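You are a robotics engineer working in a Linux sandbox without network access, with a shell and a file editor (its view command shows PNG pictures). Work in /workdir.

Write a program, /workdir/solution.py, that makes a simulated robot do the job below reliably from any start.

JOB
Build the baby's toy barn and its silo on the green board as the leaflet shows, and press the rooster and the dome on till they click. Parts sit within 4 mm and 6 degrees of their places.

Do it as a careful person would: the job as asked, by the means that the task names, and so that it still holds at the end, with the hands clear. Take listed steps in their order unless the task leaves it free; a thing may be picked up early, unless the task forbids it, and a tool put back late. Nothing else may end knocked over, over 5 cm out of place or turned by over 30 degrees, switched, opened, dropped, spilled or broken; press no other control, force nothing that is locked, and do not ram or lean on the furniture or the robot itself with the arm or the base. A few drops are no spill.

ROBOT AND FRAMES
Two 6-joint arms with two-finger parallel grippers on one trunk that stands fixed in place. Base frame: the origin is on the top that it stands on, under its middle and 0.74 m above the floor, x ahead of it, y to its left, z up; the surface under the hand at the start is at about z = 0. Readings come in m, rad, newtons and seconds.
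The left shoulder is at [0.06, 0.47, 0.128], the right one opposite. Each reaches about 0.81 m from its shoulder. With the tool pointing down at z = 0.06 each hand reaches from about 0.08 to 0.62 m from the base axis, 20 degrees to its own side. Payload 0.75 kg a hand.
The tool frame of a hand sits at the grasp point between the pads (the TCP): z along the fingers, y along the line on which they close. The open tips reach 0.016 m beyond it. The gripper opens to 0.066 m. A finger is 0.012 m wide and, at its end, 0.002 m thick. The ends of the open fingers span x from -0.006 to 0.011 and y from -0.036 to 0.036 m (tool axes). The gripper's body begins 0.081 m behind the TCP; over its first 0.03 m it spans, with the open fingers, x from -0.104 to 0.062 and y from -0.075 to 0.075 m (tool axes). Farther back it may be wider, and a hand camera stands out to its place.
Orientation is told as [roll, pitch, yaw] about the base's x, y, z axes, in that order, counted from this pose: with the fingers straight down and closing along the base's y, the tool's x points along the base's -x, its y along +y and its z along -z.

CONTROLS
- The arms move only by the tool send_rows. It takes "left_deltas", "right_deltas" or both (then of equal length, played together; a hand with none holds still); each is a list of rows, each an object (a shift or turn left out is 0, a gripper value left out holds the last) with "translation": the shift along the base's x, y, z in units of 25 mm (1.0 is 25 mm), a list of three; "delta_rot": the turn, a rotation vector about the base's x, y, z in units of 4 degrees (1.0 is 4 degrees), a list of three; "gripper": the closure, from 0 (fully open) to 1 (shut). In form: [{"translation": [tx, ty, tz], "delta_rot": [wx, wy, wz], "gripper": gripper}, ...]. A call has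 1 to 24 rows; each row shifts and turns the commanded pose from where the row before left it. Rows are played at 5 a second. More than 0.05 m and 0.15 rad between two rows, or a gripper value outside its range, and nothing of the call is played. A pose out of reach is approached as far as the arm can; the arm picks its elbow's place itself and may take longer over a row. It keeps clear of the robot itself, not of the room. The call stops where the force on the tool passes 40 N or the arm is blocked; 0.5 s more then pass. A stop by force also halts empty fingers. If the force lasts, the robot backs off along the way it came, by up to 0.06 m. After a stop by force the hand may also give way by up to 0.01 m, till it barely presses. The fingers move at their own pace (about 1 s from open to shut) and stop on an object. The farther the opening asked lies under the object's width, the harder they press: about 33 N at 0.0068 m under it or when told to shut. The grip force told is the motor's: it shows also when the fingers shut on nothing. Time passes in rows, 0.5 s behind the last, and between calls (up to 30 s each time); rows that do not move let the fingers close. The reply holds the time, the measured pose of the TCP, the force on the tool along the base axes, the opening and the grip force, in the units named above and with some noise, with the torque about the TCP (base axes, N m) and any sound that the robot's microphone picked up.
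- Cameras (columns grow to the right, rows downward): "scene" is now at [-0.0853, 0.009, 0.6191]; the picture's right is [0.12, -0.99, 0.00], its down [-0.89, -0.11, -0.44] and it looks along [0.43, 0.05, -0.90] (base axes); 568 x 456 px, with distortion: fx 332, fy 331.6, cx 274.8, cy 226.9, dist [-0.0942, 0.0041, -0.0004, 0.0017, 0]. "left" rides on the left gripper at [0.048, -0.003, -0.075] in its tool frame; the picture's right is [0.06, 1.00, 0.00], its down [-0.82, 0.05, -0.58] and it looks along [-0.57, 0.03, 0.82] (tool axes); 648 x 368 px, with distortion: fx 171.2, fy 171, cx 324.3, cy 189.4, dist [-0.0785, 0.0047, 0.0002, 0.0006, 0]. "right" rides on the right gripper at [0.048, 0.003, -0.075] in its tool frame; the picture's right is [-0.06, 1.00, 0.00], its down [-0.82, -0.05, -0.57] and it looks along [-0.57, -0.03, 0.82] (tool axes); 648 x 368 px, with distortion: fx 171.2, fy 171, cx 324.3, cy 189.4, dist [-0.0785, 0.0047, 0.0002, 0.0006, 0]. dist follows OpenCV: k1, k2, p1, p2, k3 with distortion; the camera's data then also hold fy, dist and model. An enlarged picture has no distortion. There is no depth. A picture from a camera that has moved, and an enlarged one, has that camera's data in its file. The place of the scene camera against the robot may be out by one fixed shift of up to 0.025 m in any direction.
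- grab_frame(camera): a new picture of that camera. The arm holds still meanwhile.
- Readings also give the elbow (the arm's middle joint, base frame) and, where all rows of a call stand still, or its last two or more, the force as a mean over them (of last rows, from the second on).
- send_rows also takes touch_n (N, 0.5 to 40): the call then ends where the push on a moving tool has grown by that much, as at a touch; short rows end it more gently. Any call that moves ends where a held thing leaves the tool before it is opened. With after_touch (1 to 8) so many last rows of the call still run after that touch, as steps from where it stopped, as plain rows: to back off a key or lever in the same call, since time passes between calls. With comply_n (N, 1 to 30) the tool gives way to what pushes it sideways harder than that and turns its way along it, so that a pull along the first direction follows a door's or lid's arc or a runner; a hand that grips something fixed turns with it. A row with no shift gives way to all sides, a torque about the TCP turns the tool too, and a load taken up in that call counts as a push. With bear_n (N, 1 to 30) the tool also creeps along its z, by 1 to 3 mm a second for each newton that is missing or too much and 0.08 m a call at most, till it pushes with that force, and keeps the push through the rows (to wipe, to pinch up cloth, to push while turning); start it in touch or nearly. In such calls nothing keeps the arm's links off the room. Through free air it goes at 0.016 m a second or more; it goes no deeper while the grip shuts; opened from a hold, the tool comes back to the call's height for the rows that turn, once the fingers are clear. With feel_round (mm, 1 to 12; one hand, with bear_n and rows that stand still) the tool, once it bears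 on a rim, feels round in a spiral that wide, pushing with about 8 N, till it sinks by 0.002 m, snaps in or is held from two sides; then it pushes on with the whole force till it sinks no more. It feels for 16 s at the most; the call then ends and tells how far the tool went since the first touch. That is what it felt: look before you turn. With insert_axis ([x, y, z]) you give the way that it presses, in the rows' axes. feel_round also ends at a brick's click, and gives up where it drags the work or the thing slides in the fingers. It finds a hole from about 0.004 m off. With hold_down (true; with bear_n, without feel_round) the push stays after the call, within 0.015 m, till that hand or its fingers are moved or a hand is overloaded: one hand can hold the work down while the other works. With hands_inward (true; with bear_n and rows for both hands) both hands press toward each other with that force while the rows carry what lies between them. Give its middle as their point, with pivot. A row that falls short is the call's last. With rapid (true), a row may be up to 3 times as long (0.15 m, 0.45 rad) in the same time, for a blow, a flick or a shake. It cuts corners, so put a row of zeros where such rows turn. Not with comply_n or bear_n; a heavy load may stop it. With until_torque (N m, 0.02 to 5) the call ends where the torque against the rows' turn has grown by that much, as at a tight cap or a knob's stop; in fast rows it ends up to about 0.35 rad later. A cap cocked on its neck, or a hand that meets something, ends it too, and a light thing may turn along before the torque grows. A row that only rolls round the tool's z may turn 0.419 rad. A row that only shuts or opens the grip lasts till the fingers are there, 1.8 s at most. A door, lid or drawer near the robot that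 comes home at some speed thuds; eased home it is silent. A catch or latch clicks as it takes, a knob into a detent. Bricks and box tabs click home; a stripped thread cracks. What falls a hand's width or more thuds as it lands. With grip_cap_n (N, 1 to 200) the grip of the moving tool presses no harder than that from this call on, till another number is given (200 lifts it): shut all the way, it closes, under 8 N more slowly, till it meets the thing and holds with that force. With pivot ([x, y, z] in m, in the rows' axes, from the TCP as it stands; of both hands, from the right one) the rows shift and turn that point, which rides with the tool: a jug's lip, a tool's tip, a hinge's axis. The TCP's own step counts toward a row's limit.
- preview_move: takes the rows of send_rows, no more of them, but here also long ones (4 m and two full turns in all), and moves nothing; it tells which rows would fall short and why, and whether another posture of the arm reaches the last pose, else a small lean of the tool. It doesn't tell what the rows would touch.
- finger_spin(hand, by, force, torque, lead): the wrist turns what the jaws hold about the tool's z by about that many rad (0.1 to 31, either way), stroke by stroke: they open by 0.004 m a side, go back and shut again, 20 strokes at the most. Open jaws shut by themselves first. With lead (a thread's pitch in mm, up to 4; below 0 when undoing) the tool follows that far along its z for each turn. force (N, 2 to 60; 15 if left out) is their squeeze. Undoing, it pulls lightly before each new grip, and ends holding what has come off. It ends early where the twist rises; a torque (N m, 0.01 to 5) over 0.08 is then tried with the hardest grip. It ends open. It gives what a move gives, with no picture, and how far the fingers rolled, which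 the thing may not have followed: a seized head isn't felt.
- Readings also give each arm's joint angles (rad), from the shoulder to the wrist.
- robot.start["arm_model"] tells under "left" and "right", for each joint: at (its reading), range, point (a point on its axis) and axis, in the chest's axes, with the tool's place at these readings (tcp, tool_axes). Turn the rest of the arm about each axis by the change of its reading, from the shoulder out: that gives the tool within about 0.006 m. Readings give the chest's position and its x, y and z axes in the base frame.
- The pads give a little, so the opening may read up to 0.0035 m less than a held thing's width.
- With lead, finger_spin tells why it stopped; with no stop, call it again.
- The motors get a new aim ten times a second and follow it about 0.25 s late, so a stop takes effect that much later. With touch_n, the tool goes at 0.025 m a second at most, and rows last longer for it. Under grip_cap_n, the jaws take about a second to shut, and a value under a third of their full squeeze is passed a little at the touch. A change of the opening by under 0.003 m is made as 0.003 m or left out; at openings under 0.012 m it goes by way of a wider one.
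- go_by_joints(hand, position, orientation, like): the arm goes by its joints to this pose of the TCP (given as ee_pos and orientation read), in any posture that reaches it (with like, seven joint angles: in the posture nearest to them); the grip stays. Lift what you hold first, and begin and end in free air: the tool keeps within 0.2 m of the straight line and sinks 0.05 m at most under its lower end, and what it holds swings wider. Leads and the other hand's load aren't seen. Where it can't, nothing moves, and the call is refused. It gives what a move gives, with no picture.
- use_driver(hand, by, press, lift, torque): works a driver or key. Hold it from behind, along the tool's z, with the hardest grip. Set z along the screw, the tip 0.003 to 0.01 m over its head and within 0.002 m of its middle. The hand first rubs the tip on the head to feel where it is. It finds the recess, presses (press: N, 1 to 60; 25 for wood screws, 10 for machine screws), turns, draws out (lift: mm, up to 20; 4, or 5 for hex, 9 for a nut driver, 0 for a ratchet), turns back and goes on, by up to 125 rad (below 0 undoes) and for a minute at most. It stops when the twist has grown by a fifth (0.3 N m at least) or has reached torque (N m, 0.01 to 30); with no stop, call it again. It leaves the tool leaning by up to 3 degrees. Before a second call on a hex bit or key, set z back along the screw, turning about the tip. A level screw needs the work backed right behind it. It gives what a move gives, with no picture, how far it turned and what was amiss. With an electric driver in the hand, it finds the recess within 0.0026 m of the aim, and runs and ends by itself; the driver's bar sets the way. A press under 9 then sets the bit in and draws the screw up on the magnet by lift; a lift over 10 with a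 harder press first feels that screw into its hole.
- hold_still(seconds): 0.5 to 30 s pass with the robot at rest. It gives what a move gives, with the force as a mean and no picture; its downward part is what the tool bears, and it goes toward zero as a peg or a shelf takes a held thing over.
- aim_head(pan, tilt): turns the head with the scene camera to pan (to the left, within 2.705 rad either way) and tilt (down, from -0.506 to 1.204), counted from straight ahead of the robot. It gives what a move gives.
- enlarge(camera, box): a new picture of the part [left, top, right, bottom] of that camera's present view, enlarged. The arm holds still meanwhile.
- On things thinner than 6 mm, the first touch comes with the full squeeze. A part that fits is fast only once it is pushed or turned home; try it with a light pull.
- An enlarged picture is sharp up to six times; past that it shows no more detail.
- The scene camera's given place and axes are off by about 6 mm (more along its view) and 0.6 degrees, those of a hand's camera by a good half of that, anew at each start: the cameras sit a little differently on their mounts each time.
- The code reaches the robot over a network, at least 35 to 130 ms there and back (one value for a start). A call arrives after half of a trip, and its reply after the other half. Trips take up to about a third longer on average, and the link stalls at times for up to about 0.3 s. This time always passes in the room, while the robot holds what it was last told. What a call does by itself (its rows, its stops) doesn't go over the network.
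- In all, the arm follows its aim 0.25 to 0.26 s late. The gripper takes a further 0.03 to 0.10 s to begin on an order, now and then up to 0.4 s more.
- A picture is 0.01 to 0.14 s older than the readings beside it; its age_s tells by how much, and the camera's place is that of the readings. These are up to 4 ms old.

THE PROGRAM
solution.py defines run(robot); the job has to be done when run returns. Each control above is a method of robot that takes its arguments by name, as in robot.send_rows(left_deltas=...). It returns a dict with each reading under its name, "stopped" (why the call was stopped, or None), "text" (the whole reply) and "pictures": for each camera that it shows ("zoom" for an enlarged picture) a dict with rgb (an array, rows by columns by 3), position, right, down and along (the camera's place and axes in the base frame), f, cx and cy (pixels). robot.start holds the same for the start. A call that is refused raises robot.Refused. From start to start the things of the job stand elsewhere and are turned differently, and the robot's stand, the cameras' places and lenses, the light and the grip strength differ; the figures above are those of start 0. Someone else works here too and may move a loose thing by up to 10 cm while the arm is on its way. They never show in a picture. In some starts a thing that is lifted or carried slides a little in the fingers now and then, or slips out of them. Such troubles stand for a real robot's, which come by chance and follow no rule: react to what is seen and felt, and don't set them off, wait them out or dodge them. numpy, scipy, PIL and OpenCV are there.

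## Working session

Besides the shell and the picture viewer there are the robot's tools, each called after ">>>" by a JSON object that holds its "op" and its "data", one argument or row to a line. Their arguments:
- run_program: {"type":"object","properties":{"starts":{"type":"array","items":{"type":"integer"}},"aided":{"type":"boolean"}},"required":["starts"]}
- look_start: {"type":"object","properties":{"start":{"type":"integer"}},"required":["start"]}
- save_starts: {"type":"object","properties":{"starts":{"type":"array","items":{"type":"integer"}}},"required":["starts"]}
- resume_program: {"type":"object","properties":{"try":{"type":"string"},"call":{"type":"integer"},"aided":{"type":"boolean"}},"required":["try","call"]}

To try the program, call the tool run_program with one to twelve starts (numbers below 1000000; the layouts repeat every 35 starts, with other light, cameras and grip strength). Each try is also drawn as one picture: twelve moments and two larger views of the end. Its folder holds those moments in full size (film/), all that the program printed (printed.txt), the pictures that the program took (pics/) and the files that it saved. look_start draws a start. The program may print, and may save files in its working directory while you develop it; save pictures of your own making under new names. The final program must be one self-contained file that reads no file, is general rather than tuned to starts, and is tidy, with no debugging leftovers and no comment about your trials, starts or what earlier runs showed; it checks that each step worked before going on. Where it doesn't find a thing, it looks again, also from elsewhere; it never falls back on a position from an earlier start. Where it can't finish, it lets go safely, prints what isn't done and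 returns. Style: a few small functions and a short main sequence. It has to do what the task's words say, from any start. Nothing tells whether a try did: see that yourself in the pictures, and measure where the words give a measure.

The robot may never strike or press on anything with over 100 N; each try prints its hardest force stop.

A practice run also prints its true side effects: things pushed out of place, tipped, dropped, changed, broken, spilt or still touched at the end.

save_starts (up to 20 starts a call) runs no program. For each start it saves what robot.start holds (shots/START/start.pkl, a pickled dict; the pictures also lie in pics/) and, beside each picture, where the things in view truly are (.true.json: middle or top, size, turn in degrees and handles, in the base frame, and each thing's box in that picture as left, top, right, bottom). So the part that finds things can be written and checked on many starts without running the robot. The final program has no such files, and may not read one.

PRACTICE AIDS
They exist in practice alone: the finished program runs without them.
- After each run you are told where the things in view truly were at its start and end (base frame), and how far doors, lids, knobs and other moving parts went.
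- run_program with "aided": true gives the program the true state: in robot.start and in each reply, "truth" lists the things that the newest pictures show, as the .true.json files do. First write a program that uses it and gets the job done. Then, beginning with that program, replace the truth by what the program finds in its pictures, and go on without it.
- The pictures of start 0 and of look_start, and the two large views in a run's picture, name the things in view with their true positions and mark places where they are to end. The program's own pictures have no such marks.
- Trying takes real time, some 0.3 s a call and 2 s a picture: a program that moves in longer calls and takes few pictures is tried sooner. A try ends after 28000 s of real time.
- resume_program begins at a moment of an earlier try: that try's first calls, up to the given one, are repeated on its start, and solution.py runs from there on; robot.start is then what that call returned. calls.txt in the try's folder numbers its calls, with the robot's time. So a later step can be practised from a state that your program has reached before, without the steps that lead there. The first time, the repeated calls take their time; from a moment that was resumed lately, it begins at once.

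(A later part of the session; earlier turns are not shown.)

```bash
cd /workdir; ls dev; wc -l dev/p*.py; cat /tmp/ed.py
```

```text
b6.pkl
bundle.py
cal29.pkl
cal29b.pkl
ck.py
colstats.py
g1.py
g2.py
g3.py
g4.py
guard.pkl
kin.py
lib.py
mk.sh
mkd.sh
models.py
mont.py
p1_geometry.py
p2_models.py
p3_vision.py
p4_arm.py
p5_plan.py
p6_bench.py
p7_job.py
raw.py
rp.py
sheet.py
stat.py
t1.py
t2.py
t3.py
t4.py
t5.py
t6.py
t7.py
t8.py
t9.py
u1.py
u2.py
u3.py
u4.py
u5.py
u6.py
v1.py
v2.py
v3.py
v4.py
v5.py
v6.py
v7.py
x_cal.py
x_debug.py
x_fric.py
x_guard.py
x_press.py
x_pulse.py
x_survey.py
  190 dev/p1_geometry.py
  155 dev/p2_models.py
  244 dev/p3_vision.py
  270 dev/p4_arm.py
  247 dev/p5_plan.py
  307 dev/p6_bench.py
  401 dev/p7_job.py
 1814 total
def sub(path,old,new):
    s=open('/workdir/dev/'+path).read(); assert s.count(old)==1,(path,old,s.count(old)); open('/workdir/dev/'+path,'w').write(s.replace(old,new))
def swap(path,start,end,new):
    s=open('/workdir/dev/'+path).read(); assert s.count(start)==1,(path,start,s.count(start)); a=s.index(start); b=s.index(end,a+1) if end else len(s)
    open('/workdir/dev/'+path,'w').write(s[:a]+new+s[b:])
```

```bash
cd /workdir; cat dev/p7*.py
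```

```text
# ---------------------------------------------------------------- taking and passing parts

def on_top(shift, angle):
    """The covariance of a thing that may have been pushed over the table (mm, degrees)."""
    return spread((shift, shift, 0.3), (0.1, 0.1, angle))


def sight(bench, arm, part, doubt):
    """Looks at a part that the hand is near. It has to be where it was, give or take the doubt (mm, degrees)."""
    if part.parent is None:
        loose = {part: spread((doubt, doubt, doubt / 2), (doubt / 4, doubt / 4, doubt))}
    elif part.parent in bench.things:
        loose = {part.parent: spread((doubt, doubt, 1), (0.3, 0.3, doubt / 2)), part: spread(1, 1.5)}
    else:
        loose = {part: spread(doubt / 4, doubt / 8) + bench.other(arm).in_grip(doubt / 3)[part]}
    views = bench.look(arm, loose, corners_of(loose, 3 * doubt))
    if not bench.shows(views, part) or bench.denies(views, list(loose)[0]):
        raise Mishap(f"the {part.name} is not where it was")


def approach(bench, arm, part, grasp, opening):
    """Brings the fingers to a pose on a part, by sight."""
    bench.travel(arm, arm.joints_for(part.world @ grasp @ pose(-BACK * Z)), opening)
    sight(bench, arm, part, 4)
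    arm.slide(part.world @ grasp @ pose(-BACK / 2 * Z))
    sight(bench, arm, part, 1.5)
    arm.slide(part.world @ grasp, 8 * MM)
    arm.settle(part.world @ grasp, arm.hand, (1, 1, 1.2), 1.5, 8)


def grip(bench, arm, part, grasp, width):
    """Closes a hand on a part, which may be in the other hand."""
    approach(bench, arm, part, grasp, ajar(width))
    arm.grip(0)
    if not -4 * MM < arm.width - width < 2.5 * MM:
        raise Mishap(f"the {part.name} was not gripped well")
    slip = gap(inverse(part.world @ grasp) @ arm.hand.T, np.eye(4))
    part.parent, part.T = arm.hand, inverse(grasp @ moved(np.eye(4), slip * [1, 0, 1, 0, 1, 0]))
    arm.held, arm.pinch = part, arm.width


def release(arm):
    """Opens the fingers and draws the hand back along them."""
    arm.held = None
    arm.grip(ajar(arm.width))
    arm.slide(arm.hand.T @ pose(-BACK * Z))


def check_grip(bench, arm):
    """Sees how a part sits in the fingers."""
    if abs(arm.width - arm.pinch) > 3 * MM:
        raise Mishap(f"the {arm.held.name} has left the fingers")
    bench.look(arm, arm.in_grip(1.5), corners_of([arm.held], 15))


def lift(bench, arm):
    """Raises the held part till it is free of what it stood in."""
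    heights = np.arange(LIFTS[-1], 0.14, 10 * MM)
    room = clearance(carry(raised(arm.held.world, heights), arm.held.shape.edges[:, :3]), 0, bench.but(arm.held))
    arm.slide(raised(arm.hand.T, heights[np.argmax(room > 8 * MM)]), 8 * MM)


def best_turn(bench, arm, goal):
    """Of the turns in which the held part looks as at the goal, the least awkward: how much so, and the turn."""
    part = arm.held
    grasps = goal @ KINDS[part.name].turns @ inverse(part.T)
    costs = strain(arm, visit(grasps, entry_heights(part, goal)), arm.pinch, bench.but(part))
    return costs.min(), KINDS[part.name].turns[costs.argmin()]


def choose_hand(bench, giver, goal):
    """Passes the held part to the other hand if that one can better take it to the goal. Gives who holds it."""
    part, taker, direct = giver.held, bench.other(giver), best_turn(bench, giver, goal)[0]
    if direct < DETOUR + 1 or not KINDS[part.name].passes:
        return giver
    cost, *way = best_handover(part, giver, [(0, inverse(part.T), giver.pinch)], taker, goal, bench.but(part))
    note('HANDOVER direct %.1f pass %.1f' % (direct, cost))
    if direct <= cost + DETOUR:
        return giver
    bench.travel(giver, giver.joints_for(way[1] @ inverse(part.T)))
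    check_grip(bench, giver)
    grip(bench, taker, part, *way[2:])
    release(giver)
    bench.go_home(giver)
    check_grip(bench, taker)
    return taker


def set_down(bench, arm, wish=None):
    """Stands the held part on the table: where it is wished, if the hand can, or else on a free spot."""
    part = arm.held
    spots = ([] if wish is None else [wish]) + [spot @ rest for rest in [np.eye(4)] + resting_poses(part)[::9]
                                                for spot in free_spots(part, bench.but(part))[:12]]
    spot = next((spot for spot in spots if np.isfinite(best_turn(bench, arm, spot)[0])), None)
    if spot is None:
        raise Unfinished(f"there is no spot for the {part.name}")
    spot = spot @ best_turn(bench, arm, spot)[1]
    bench.travel(arm, arm.joints_for(arm.grasp_for(part, raised(spot, HOVER))))
    check_grip(bench, arm)
    arm.slide(arm.grasp_for(part, raised(spot, GAP)), 6 * MM)
    arm.settle(raised(spot, -MM), part, (3, 3, 1.2), 1, 8)
    part.parent, part.T = None, raised(part.world, spot[2, 3] - part.place[2])
    release(arm)


def fetch(bench, parts, goal):
    """Gets one of these parts into a hand that can take it to the goal."""
    for _ in range(4):
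        arm, spot = next((arm for arm in bench.arms if arm.held), None), None
        if arm is None:
            leg = min((best_way(bench.arms, part, goal, bench.but(part)) for part in parts), key=price)
            note('LEG', leg.part.name, leg.arm.name, 'cost %.1f' % leg.cost, 'spot', leg.spot is not None, 'axis', leg.grasp[:3, 2], leg.grasp[:3, 3] * 1000)
            if np.isinf(leg.cost):
                raise Unfinished(f"neither arm can get at the {leg.part.name}")
            arm, spot = leg.arm, leg.spot
            bench.go_home(bench.other(arm))
            grip(bench, arm, leg.part, leg.grasp, leg.width)
            lift(bench, arm)
        check_grip(bench, arm)
        if arm.held in parts:
            arm = choose_hand(bench, arm, goal if spot is None else spot)
            if spot is None and np.isfinite(best_turn(bench, arm, goal)[0]):
                return arm
        set_down(bench, arm, spot)
    raise Mishap(f"no hand got a good hold of the {parts[0].name}")


# ---------------------------------------------------------------- fitting parts

def watch(bench, arm, seats, place):
    """Looks at the held part, at the place that it goes to and at the loose parts there."""
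    part, loose = arm.held, {bench.board: on_top(1, 0.4), **arm.in_grip(0.7)}
    loose.update({seat: play(seat, seat.world, (0.3, 0.3, 0.1), 0.7) for seat in seats})
    views = bench.look(arm, loose, np.vstack([corners_of([part] + seats), place + box((-35,) * 3, (35,) * 3) * MM]))
    if bench.denies(views, part) or bench.denies(views, bench.board):
        raise Mishap(f"the board or the {part.name} is not where it was")


def arrive(bench, arm, goal):
    """Brings the held part over its goal, and the other hand's camera beside it."""
    part = arm.held
    bench.travel(arm, arm.joints_for(arm.grasp_for(part, raised(goal.world, entry_heights(part, goal.world)[-1]))))
    bench.stand_by(arm, visit(arm.grasp_for(part, goal.world), entry_heights(part, goal.world)))
    views = bench.look(arm, {bench.board: on_top(3, 1), **arm.in_grip(1.5)}, corners_of([bench.board, part]))
    if not bench.shows(views, bench.board) or not bench.shows(views, part):
        raise Mishap(f"the board or the {part.name} is not where it was")
    if np.isinf(best_turn(bench, arm, goal.world)[0]):
        raise Mishap(f"the {part.name} has slid too far in the fingers")


def enter(bench, arm, tip, mouth, seats, shift, depth):
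    """Brings a frame on the held part over a mouth, this exactly (mm), and lowers it in; misses are tried anew."""
    shift = np.array(shift)
    for aside in np.array([(0, 0), (0, 0), (0, 1), (0, -1), (1, 0), (-1, 0)]):
        for checks in range(5):
            aim = mouth.world @ pose(np.r_[aside, 0] * np.minimum(3 * shift, 1.3) * MM)
            above = arm.arc(arm.joints_for(arm.grasp_for(tip, aim)), GAP)
            hover = arm.pose_at(above) @ inverse(arm.hand.T) @ tip.world
            miss = abs(gap(inverse(hover) @ tip.world, np.eye(4)))
            note('   miss', gap(inverse(hover) @ tip.world, np.eye(4)))
            if checks and (miss[:3] < [1.5, 1.5, 2] * shift * MM).all() and miss[3:].max() < 3 * DEG:
                break
            if miss[:3].max() > GAP or miss[3:].max() > 3 * DEG:
                arm.slide(arm.grasp_for(tip, hover), 6 * MM)
            arm.settle(hover, tip, shift, (1.5, 1.5, 0.6))
            watch(bench, arm, seats, mouth.place)
        arm.sink(tip.place[2] - mouth.place[2] + depth * MM)
        watch(bench, arm, seats, mouth.place)
        note('   sunk', gap(inverse(mouth.world) @ tip.world, np.eye(4)), 'F', arm.force)
        if tip.place[2] < mouth.place[2] - 2.5 * MM:
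            return
        arm.slide(raised(arm.hand.T, 12 * MM), 6 * MM)
    raise Mishap(f"the {arm.held.name} did not go in")


def lower(bench, arm, goal, seats):
    """Slides the held part down to its place, correcting its way by sight."""
    part, height, stalls = arm.held, np.inf, 0
    while stalls < 4 and np.linalg.norm((part.place - goal.place)[:2]) < 6 * MM:
        before, height = height, part.place[2] - goal.place[2]
        stalls += before - height < MM
        note('   lower', gap(inverse(goal.world) @ part.world, np.eye(4)), 'F', arm.force)
        if height < (1.5 + 0.6 * stalls) * MM:
            return
        arm.slide(arm.grasp_for(part, raised(goal.world, height - 30 * MM if height > 36 * MM else -MM)), 5 * MM)
        watch(bench, arm, seats, goal.place)
    raise Mishap(f"the {part.name} sticks on its way down")


def press(arm, frame, most):
    """Presses straight down with a frame on the hand, harder and harder, till it clicks or gives way."""
    seat = aim = frame.world
    for force in range(3, most + 1, 3):
        if arm.clicked or arm.force[2] > most or frame.place[2] < seat[2, 3] - 5 * MM:
            break
        aim = raised(pose(0.4 * (seat - frame.world)[:3, 3] * [1, 1, 0]) @ aim, frame.place[2] - aim[2, 3])
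        arm.push(frame, aim, force)
        note('   push', force, gap(inverse(seat) @ frame.world, np.eye(4)), 'F', arm.force)
    arm.push(frame, raised(seat, frame.place[2] - seat[2, 3]), 0)


def groove(post, goal):
    """The top of that groove of a post which faces a wall's place, turned like that place."""
    tops = carry(post.world, ring(5.2, 99, 4) * MM)
    mouth = Frame(pose(min(tops, key=lambda top: np.linalg.norm(top - goal.place)), goal.world[:3, :3]))
    mouth.attach(post)
    return mouth


def fit_wall(bench, arm, goal):
    """Tips a wall so that one lower corner goes into its groove first, then the other; then slides it down."""
    wall = arm.held
    half = np.vstack(wall.shape.corners)[:, 0].max()
    side = np.sign((inverse(wall.world) @ arm.camera.world)[0, 3])
    posts = [min(bench.placed("post"), key=lambda post: np.linalg.norm(post.place - carry(goal.world, end * half * X)))
             for end in (side, -side)]
    tipped = about(Y, side * 6 * MM / half)
    for post, end, room, depth in zip(posts, (side, -side), (2.3, 1.0), (7, 8)):
        mouth = groove(post, goal)
        mouth.T = mouth.T @ pose(-end * room * MM * X) @ tipped
        enter(bench, arm, Frame(pose(end * half * X), wall), mouth, posts, (0.8, 0.22, 1.5), depth)
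    arm.slide(arm.grasp_for(wall, raised(goal.world, 66 * MM)), 4 * MM)
    lower(bench, arm, goal, posts)


def fit_part(bench, arm, goal):
    """Puts the held part into its socket or over its peg, and presses it if it is one that clicks."""
    part, seats = arm.held, [] if goal.parent is bench.board else [goal.parent]
    enter(bench, arm, part, Frame(pose(entry_depth(part, goal.world) * Z), goal), seats, (0.5, 0.5, 1.5), 7)
    lower(bench, arm, goal, seats)
    if part.name in BUTTONS:
        press(arm, part, 30)


def press_home(bench, part):
    """Presses a part that lies loosely in its place, with the edge of the shut fingertips."""
    (x, z), turns = BUTTONS[part.name], about(Z, np.arange(0, 360, 20 if part.name == "dome" else 180) * DEG)
    ways = []
    for arm, lean in itertools.product(bench.arms, range(-48, 49, 12)):
        edge = np.array([2.5 - 4.5 * np.sign(lean), 0, 16]) * MM
        touches = pose(np.array([x, 0, z]) * MM) @ turns @ about(Z, 90 * DEG) @ about(Y, lean * DEG) @ DOWN @ pose(-edge)
        costs = strain(arm, visit(part.world @ touches, LIFTS[:1]), 0, bench.but(part)) + (lean / 30) ** 2
        ways.append((costs.min(), arm, touches[costs.argmin()], edge))
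    cost, arm, touch, edge = min(ways, key=lambda way: way[0])
    if np.isinf(cost):
        raise Unfinished(f"neither arm can press the {part.name}")
    bench.go_home(bench.other(arm))
    approach(bench, arm, part, raised(touch, MM), 0)
    press(arm, Frame(pose(edge), arm.hand), 42)
    arm.slide(arm.hand.T @ pose(-BACK * Z))
    return arm


# ---------------------------------------------------------------- the job

# The leaflet's steps: each part with its place (mm) and its turn (degrees) on the board.
STEPS = [("post", (x, y, 8), 0) for x, y in SOCKETS] + [
    ("window wall", (-40, 48, 22), 0), ("end wall", (-110, 0, 22), 90), ("end wall", (30, 0, 22), 90),
    ("door wall", (-40, -48, 22), 0), ("roof", (-40, 0, 101), 0), ("rooster", (-40, 0, 187), 0),
    ("drum", (100, 0, 22), 0), ("drum", (100, 0, 70), 0), ("dome", (100, 0, 118), 0)]
BUTTONS = {"rooster": (-2.5, 33.7), "dome": (0, 34)}        # where (x, z) to press the parts that click


def goal_of(bench, step):
    """The frame of a step's place. The rooster's rides on the roof, the others on the board."""
    name, place, yaw = step
    goal = Frame(pose(np.array(place) * MM) @ about(Z, yaw * DEG), bench.board)
    for roof in bench.placed("roof") if name == "rooster" else ():
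        goal.world = pose(carry(roof.world, 86 * MM * Z), goal.world[:3, :3])
        goal.attach(roof)
    return goal


def sits(part, goal):
    """Whether a part is within 4 mm, at its foot and at its top, and within 6 degrees of its place."""
    axis = np.outer([0, np.vstack(part.shape.corners)[:, 2].max()], Z)
    off = np.linalg.norm(carry(part.world, axis) - carry(goal.world, axis), axis=1).max()
    askew = min(np.linalg.norm(gap(T, part.world)[3:]) for T in goal.world @ KINDS[part.name].turns)
    return off < 4 * MM and (askew < 6 * DEG or part.name in ("drum", "dome"))


def seated(bench, step):
    """The part that sits in a step's place, if any."""
    return next((part for part in bench.placed(step[0]) if sits(part, goal_of(bench, step))), None)


def undone(bench):
    return [step for step in STEPS if (step[0] not in bench.clicked if step[0] in BUTTONS else not seated(bench, step))]


def place(bench, step):
    """Fetches a step's part, fits it and lets go of it. Gives the arm and the part."""
    goal, used = goal_of(bench, step), [seated(bench, other) for other in STEPS]
    arm = fetch(bench, [thing for thing in bench.but(*used) if thing.name == step[0]], goal.world)
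    part, goal.T = arm.held, goal.T @ best_turn(bench, arm, goal.world)[1]
    arrive(bench, arm, goal)
    try:
        (fit_wall if "wall" in part.name else fit_part)(bench, arm, goal)
    except Mishap:
        if not arm.clicked:
            raise
    part.attach(goal.parent)
    if part.name in BUTTONS:
        part.world = goal.world
    release(arm)
    return arm, part


def build(bench, step):
    """Does one step, and sees that the part sits in its place and has clicked if it should."""
    part = seated(bench, step)
    for arm in bench.arms:
        arm.clicked = False
    try:
        arm, part = (press_home(bench, part), part) if part else place(bench, step)
    finally:
        bench.clicked.update(step[0] for arm in bench.arms if arm.clicked)
    views = bench.look(arm, {bench.board: on_top(1, 0.4), part: spread(1.5, 1.5)}, corners_of([part], 30))
    note('PLACED', part.name, gap(inverse(goal_of(bench, step).world) @ part.world, np.eye(4)))
    if not bench.shows(views, part) or step in undone(bench):
        raise Mishap(f"the {part.name} is not home yet")


def clear_hands(bench):
    """Takes both hands out from among the things, and home."""
    reply = bench.robot.hold_still(seconds=1)
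    for arm in bench.arms:
        arm.read(reply)
        if arm.held and abs(arm.width - arm.pinch) > 3 * MM:
            arm.held.attach(None)
            bench.things, bench.lost, arm.held = bench.but(arm.held), bench.lost + [arm.held], None
    for arm in sorted((arm for arm in bench.arms if arm.away), key=lambda arm: bool(arm.held)):
        if arm.held:
            lift(bench, arm)
        elif clearance(*arm.balls(arm.joints, arm.width), bench.things) < 15 * MM:
            release(arm)
        bench.go_home(arm)


def recover(bench):
    """Brings the hands clear, and sees where everything is."""
    clear_hands(bench)
    for arm in bench.arms:
        arm.sync()
    bench.take_stock()


def prepare(bench):
    """Clears the view, learns the robot's errors and finds the parts."""
    for arm in bench.arms:
        arm.sync()
        arm.follow([arm.arc(arm.joints, 0.1), arm.home], PACE, OPEN)
    bench.find_wall()
    bench.find_board()
    bench.find_leaflet()
    for arm in bench.arms:
        bench.calibrate(arm)
    bench.find([new_group(name) for name in ("stand", "holder", "roof", "drum", "drum", "dome", "rooster")])


def assemble(bench):
    """Does the steps in their order. After a mishap, and at the end, it takes stock and goes on from there."""
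    for attempt in range(20):
        try:
            if attempt:
                recover(bench)
                if not undone(bench):
                    return
            while undone(bench):
                build(bench, undone(bench)[0])
        except Mishap as mishap:
            print("Mishap:", mishap)
            for arm in bench.arms:
                arm.snags += [arm.joints] * arm.away
    raise Unfinished("too many mishaps")


def let_go(bench):
    """Sets down what the hands still hold, and takes them clear."""
    try:
        clear_hands(bench)
        for arm in bench.arms:
            if arm.held:
                set_down(bench, arm)
                bench.go_home(arm)
    except (Unfinished, Mishap, bench.robot.Refused) as reason:
        print("The hands could not be cleared:", reason)


def run(robot):
    bench = Bench(robot)
    try:
        prepare(bench)
        assemble(bench)
        print("Done: the barn and its silo stand, and the rooster and the dome have clicked.")
    except (Unfinished, Mishap, robot.Refused) as reason:
        print("Stopped:", reason)
        let_go(bench)
        print("Not done:", ", ".join(step[0] for step in (undone(bench) if bench.board else STEPS)))
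```

```bash
cd /workdir; cat dev/p6*.py
```

```text
# ---------------------------------------------------------------- seeing where things are

HEAD_TILT, PACE = 0.95, 36 * MM
COLOURS = {"board": GREEN, "stand": RED, "holder": WHITE, "roof": GREY, "drum": BLUE, "dome": WHITE,
           "rooster": YELLOW, "post": WHITE, "window wall": RED, "end wall": RED, "door wall": RED}
CONTENTS = {"stand": [(name, (0, y, 8)) for name, y in
                      (("door wall", -75), ("end wall", -25), ("end wall", 25), ("window wall", 75))],
            "holder": [("post", (0, y, 5)) for y in (-84, -28, 28, 84)]}
SIDES = {"rooster": (100, -100, 0), "post": (90, 0), "drum": (0, 90), "dome": (0, 180),
         "window wall": (90, 0), "end wall": (90, 0), "door wall": (90, 0)}


class Unfinished(Exception):
    """The job can't be carried on."""


def new_group(name):
    """A thing of this name, followed by what stands in it."""
    root = Frame(np.eye(4), None, SHAPES[name], name)
    return [root] + [Frame(pose(np.array(p) * MM), root, SHAPES[n], n) for n, p in CONTENTS.get(name, ())]


def corners_of(things, margin=0.0):
    points = np.vstack([thing.corners for thing in things])
    return np.vstack([points + margin * MM * step for step in np.vstack([np.eye(3), -np.eye(3)])])


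def resting_poses(root):
    """The ways in which a thing may lie on the table."""
    tipped = about(X, np.array(SIDES.get(root.name, [0])) * DEG)
    lowest = carry(tipped, np.vstack(root.shape.corners))[..., 2].min(1)
    yaws = about(Z, np.arange(0, 180 if root.name in ("post", "roof", "drum") else 360, 10) * DEG)
    return [yaw @ T for T in raised(tipped, -lowest)
            for yaw in yaws[:1 if root.name in ("drum", "dome") and abs(T[2, 2]) > 0.9 else None]]


class Bench:
    """The robot and what it knows of the things before it."""

    def __init__(self, robot):
        self.robot, self.arms = robot, [Arm(robot, "left"), Arm(robot, "right")]
        self.level, self.head = np.eye(4), np.eye(4)        # the head camera's error, and its pose as told
        self.things, self.board = [Frame(np.eye(4), shape=fixtures_shape())] + [arm.foot for arm in self.arms], None
        self.lost = []                                      # the parts that have left a hand unseen
        self.clicked = set()                                # the names of the parts that have clicked

    def other(self, arm):
        return self.arms[arm is self.arms[0]]

    def but(self, *parts):
        return [thing for thing in self.things if thing not in parts]

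    def on(self, *frames):
        return [thing for thing in self.things if any(thing.rides_on(frame) for frame in frames)]

    def placed(self, name):
        return [thing for thing in self.on(self.board) if thing.name == name]

    def screens(self):
        """All that may hide a thing."""
        return self.things + [f for arm in self.arms for f in (arm.hand, arm.forearm, arm.upper, *arm.fingers)]

    # -- pictures

    def view(self, arm, points=None):
        """A picture by an arm's camera, or by the head's for None, enlarged round the points if they are in sight."""
        name = arm.name if arm else "scene"
        lens = self.robot.start["pictures"][name]
        size = np.array(lens["rgb"].shape[1::-1])
        low, high = np.zeros(2), size
        if points is not None:
            local = carry(inverse(arm.camera.world if arm else self.level @ self.head), points)
            slopes = local[:, :2] / np.maximum(local[:, 2:], 0.01)
            squares = np.minimum((slopes ** 2).sum(1, keepdims=True), 5)
            pixels = slopes * (1 + squares * (lens["dist"][0] + squares * lens["dist"][1])) * lens["f"]
            pixels += [lens["cx"], lens["cy"]]
            low, high = np.maximum(pixels.min(0) - 7, 0), np.minimum(pixels.max(0) + 7, size)
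            if (high - low).min() < 16:
                return None
            span = size * np.clip(((high - low) / size).max(), 1 / 6, 1)
            low = np.clip((low + high - span) / 2, 0, size - span)
            high = low + span
        picture = self.robot.enlarge(camera=name, box=[int(round(v)) for v in (*low, *high)])["pictures"]["zoom"]
        if arm:
            arm.note_camera(picture)
            return View(picture, arm.camera)
        self.head = camera_pose(picture)
        return View(picture, Frame(self.level @ self.head))

    def turn_head(self, pan):
        self.robot.aim_head(pan=pan, tilt=HEAD_TILT)
        return self.view(None)

    def look(self, arm, loose, points):
        """Fits the hands at work, and the loose frames (frame: covariance), to pictures of these points."""
        arms = [arm] + [other for other in self.arms if other is not arm and other.away]
        seen = {eye: view for eye in [None] + arms if (view := self.view(eye, points))}
        views, screens = list(seen.values()), self.screens()
        priors = {**{eye.hand: eye.hand_doubt()[0] for eye in arms}, **loose}
        anchors = {frame: frame.T.copy() for frame in priors}
        free = [frame for frame in loose if not frame.rides_on(arm.hand)]
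        for eye, view in seen.items() if free else ():
            frame, more = (eye.hand, spread(1 if None in seen else 4, 0.2)) if eye else (free[0], 0)
            search([view], self.on(*free), screens, frame, priors[frame] + more)
        for frame, prior in loose.items():
            for share in (1, 0.1) if prior[:3, :3].trace() > (3 * MM) ** 2 else (1,):
                search(views, self.on(frame), screens, frame, prior * share, rounds=5, tries=200)
        left = refine(views, self.on(*loose), screens, priors, anchors)
        for eye in arms:
            eye.learn(left[eye.hand])
            if eye.held in loose:
                self.follow_slip(eye, views)
        return views

    def follow_slip(self, arm, views):
        """Seeks a held part farther afield if the pictures bear it out badly: it may have slid in the fingers."""
        part, screens = arm.held, self.screens()
        start = best = part.T
        share, count = support(views, part, screens)
        merit = share * count / (count + 30) + 0.08
        for scale in (2, 2, 4, 4, 4, 8, 8, 8) if share < 0.7 else ():
            part.T = start
            prior = arm.in_grip(scale)
            for narrowing in (1, 0.1):
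                search(views, [part], screens, part, prior[part] * narrowing)
            refine(views, [part], screens, prior)
            share, count = support(views, part, screens)
            if share * count / (count + 30) > merit:
                merit, best = share * count / (count + 30), part.T
            if share > 0.8:
                break
        part.T = best

    def shows(self, views, thing):
        """Whether the pictures bear out that a thing is where it is thought to be."""
        share, count = support(views, thing, self.screens())
        return share > 0.45 and count > 15

    def denies(self, views, thing):
        """Whether the pictures show the place of a thing, but not the thing."""
        share, count = support(views, thing, self.screens())
        return share < 0.35 and count > 30

    # -- finding things

    def match(self, view, group, prior):
        """Fits a thing, with what it carries, to one picture. Gives the share of their edges that are found."""
        screens = self.screens() + [thing for thing in group if thing not in self.things]
        search([view], group, screens, group[0], prior)
        refine([view], group, screens, {group[0]: prior})
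        shares, counts = np.array([support([view], thing, screens) for thing in group]).T
        return shares @ counts / (counts.sum() + 15)

    def spot(self, group, wide, arm):
        """Looks for a thing, with what it carries, in a wide picture and then closely. Tells if it is there."""
        root, tried = group[0], []
        members, colour = (group[1:], COLOURS[root.name]) if root.name in CONTENTS else ([root], COLOURS[root.name])
        known = [thing for thing in self.things if thing.name and thing is not self.board]
        recipe = root, members or [root], colour if members else WOOD, resting_poses(root), known
        prior = spread((7, 7, 4 if self.board else 18), (0.6, 0.6, 6))
        for T in guesses(wide, *recipe):
            if len(tried) == 4 or any(np.linalg.norm(T[:3, 3] - place) < 0.06 for place in tried):
                continue
            tried.append(T[:3, 3])
            root.world = T
            close, fits = self.view(arm, corners_of(group, 20)), []
            for T in guesses(close, *recipe)[:4] if close else ():
                root.world = T
                fits.append((self.match(close, group, prior), root.T))
            if fits and max(share for share, _ in fits) > 0.5:
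                root.T = max(fits, key=lambda fit: fit[0])[1]
                self.things += group
                return True
        return False

    def outlooks(self):
        """Wide pictures of the table: by the head, turned this way and that, and then by the hands."""
        for pan in (0, -0.55, 0.55):
            yield self.turn_head(pan), None
        for arm in self.arms[::-1] if self.board else ():
            for x, y in ((0.08, 0.66), (0.36, 0.55), (0.42, 0.15), (0.12, 0.15)):
                q, costs = self.viewpoints(arm, np.array([x, y * arm.side, 0]))
                if len(q):
                    self.travel(arm, q[costs.argmin()])
                    yield self.view(arm), arm
            self.go_home(arm)

    def find(self, groups):
        """Finds these things, each with what it carries."""
        self.things = self.but(*sum(groups, []))
        for wide, arm in self.outlooks() if groups else ():
            groups = [group for group in groups if not self.spot(group, wide, arm)]
            if not groups:
                break
        self.turn_head(0)
        if groups:
            raise Unfinished("not found: " + ", ".join(group[0].name for group in groups))

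    def find_board(self):
        """Finds the board, and by it how the head camera stands over the table."""
        group = new_group("board")
        self.find([group])
        self.board = group[0]
        flat = pose(self.board.place * [1, 1, 0]) @ about(Z, heading(self.board.world))
        self.level, self.board.T = flat @ inverse(self.board.T), flat

    def find_leaflet(self):
        """Finds the leaflet, which stands facing the robot, so as to keep clear of it."""
        leaflet, wide, fits = new_group("leaflet")[0], self.view(None), []
        for x, y in itertools.product(np.arange(0.42, 0.66, 0.07), np.arange(-0.3, 0.31, 0.1)):
            leaflet.T = pose((x, y, 0)) @ about(Z, -90 * DEG)
            for share in (1, 0.1):
                score = search([wide], [leaflet], [], leaflet, spread((30, 40, 3), (0.1, 0.1, 10)) * share, 5, 200)
            fits.append((score, leaflet.T))
        score, leaflet.T = max(fits, key=lambda fit: fit[0])
        if score > 0.3:
            self.things.append(leaflet)

    def find_wall(self):
        """Finds where the table ends on the left, and keeps the arms from the wall and the window sill there."""
        view, ys = self.turn_head(0.6), np.arange(0.54, 0.9, 0.005)
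        pixels = view.project(np.array([[(x, y, 0) for y in ys] for x in np.arange(0.45, 0.75, 0.02)]))[0]
        tones = cv2.remap(view.tones, pixels.astype(np.float32), None, cv2.INTER_LINEAR)
        warmth = np.median(tones[..., 1] - tones[..., 2], axis=0)
        edge = ys[2:-2][np.argmax(warmth[:-4] - warmth[4:])]
        wall = solid(((-900, -5, 0), (900, 200, 900)), ((-900, -70, 420), (-200, 0, 900)))
        self.things.append(Frame(pose(edge * Y), shape=wall))

    def take_stock(self):
        """Looks at everything again, and finds what is no longer where it was."""
        moved_things, strays = [], []
        for root in [thing for thing in self.things if thing.parent is None and thing.name in COLOURS]:
            view = self.view(None, corners_of(self.on(root), 10))
            if view:
                self.match(view, self.on(root), spread((2, 2, 0.5), (0.1, 0.1, 1)))
                if self.denies([view], root):
                    moved_things.append(self.on(root))
                else:
                    strays += [thing for thing in self.on(root) if self.denies([view], thing)]
        for thing in strays:
            thing.attach(None)
        self.find(moved_things + [self.on(thing) for thing in strays] + [[part] for part in self.lost])
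        self.lost = []

    # -- moving about

    def way(self, arm, q, opening=None):
        return route(arm, q, arm.width if opening is None else opening, self.but(arm.held), self.other(arm))

    def travel(self, arm, q, opening=None):
        """Takes an arm to these joint angles; the other one makes room if it has to and can."""
        way, other = self.way(arm, q, opening), self.other(arm)
        if way is None and other.away and (aside := self.way(other, other.home)) is not None:
            other.follow(aside, PACE)
            way = self.way(arm, q, opening)
        if way is None:
            raise Mishap(f"the {arm.name} arm has no clear way")
        arm.follow(way, PACE, opening)

    def go_home(self, arm):
        if arm.away:
            self.travel(arm, arm.home)

    def viewpoints(self, arm, place, distances=(0.3, 0.34), lean=0.9, lowest=0.2):
        """Joint angles from which an arm's camera looks at a place, and how awkward each set is."""
        yaws, leans, distances = RANDOM.uniform([-np.pi, -0.3, distances[0]], [np.pi, lean, distances[1]], (600, 3)).T
        poses = pose(place) @ about(Z, yaws) @ about(Y, -leans) @ pose(np.outer(distances, Z)) @ DOWN
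        poses = poses @ about(Y, 0.17) @ pose(-arm.mount[:3, 3])
        q = arm.joints_for(poses)
        costs = strain(arm, poses[:, None], OPEN, self.things) + 20 * np.maximum(lowest - poses[:, 2, 3], 0)
        return q[np.isfinite(costs)], (costs + 0.2 * abs(q[:, 5]))[np.isfinite(costs)]

    def stand_by(self, arm, way):
        """Puts the other camera where it sees the held part from the side, clear of the hand's way (poses)."""
        other, part = self.other(arm), arm.held
        points = carry(raised(part.world, -HOVER), part.shape.edges[::12, :3])
        place = np.r_[part.place[:2], part.place[2] - HOVER + 15 * MM]
        q, costs = self.viewpoints(other, place, (0.18, 0.5), 1.35, 0.1)
        eyes, balls = (other.pose_at(q) @ other.camera.T)[:, :3, 3], other.balls(q, other.width)
        costs = costs + 4 * (1 - abs(unit(eyes - place) @ arm.hand.T[:3, 1])) + 5 * np.linalg.norm(eyes - place, axis=1)
        sight = np.linspace(place, self.head[:3, 3], 12), np.linspace(50, 0, 12) * MM
        costs += between(balls, sight) < 0
        middles, radii = arm.balls(arm.joints_for(way), OPEN)
        busy = np.vstack([*middles, points]), np.r_[np.tile(radii, len(way)), np.zeros(len(points))]
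        screens, choices = self.but(part) + [arm.hand, arm.forearm, arm.upper], []
        for i in np.argsort(costs):
            if len(choices) < 15 and between((balls[0][i], balls[1]), busy) > 50 * MM:
                hid = np.any([hidden(eyes[i], points, screen, 0) for screen in screens], axis=0).mean()
                choices.append((costs[i] + 6 * hid, i))
        for _, i in sorted(choices)[:5]:
            if (way := self.way(other, q[i])) is not None:
                return other.follow(way, PACE)

    def calibrate(self, arm):
        """Learns how the camera sits on the hand, by the fingertips, and the arm's errors, by the board."""
        views, prior = [self.view(arm, carry(arm.hand.T, box((-8, -42, -14), (16, 42, 20)) * MM))], spread(4, 0.01)
        search(views, arm.fingers, [], arm.camera, prior)
        refine(views, arm.fingers, [], {arm.camera: prior})
        q, costs = self.viewpoints(arm, self.board.place)
        for _ in range(min(4, len(q))):
            best = q[costs.argmin()]
            costs += 3 * np.exp(-((q - best) ** 2).sum(1) / 0.6)
            self.travel(arm, best)
            self.look(arm, {self.board: spread(0.5, 0.1)}, self.board.corners)
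        self.go_home(arm)
```

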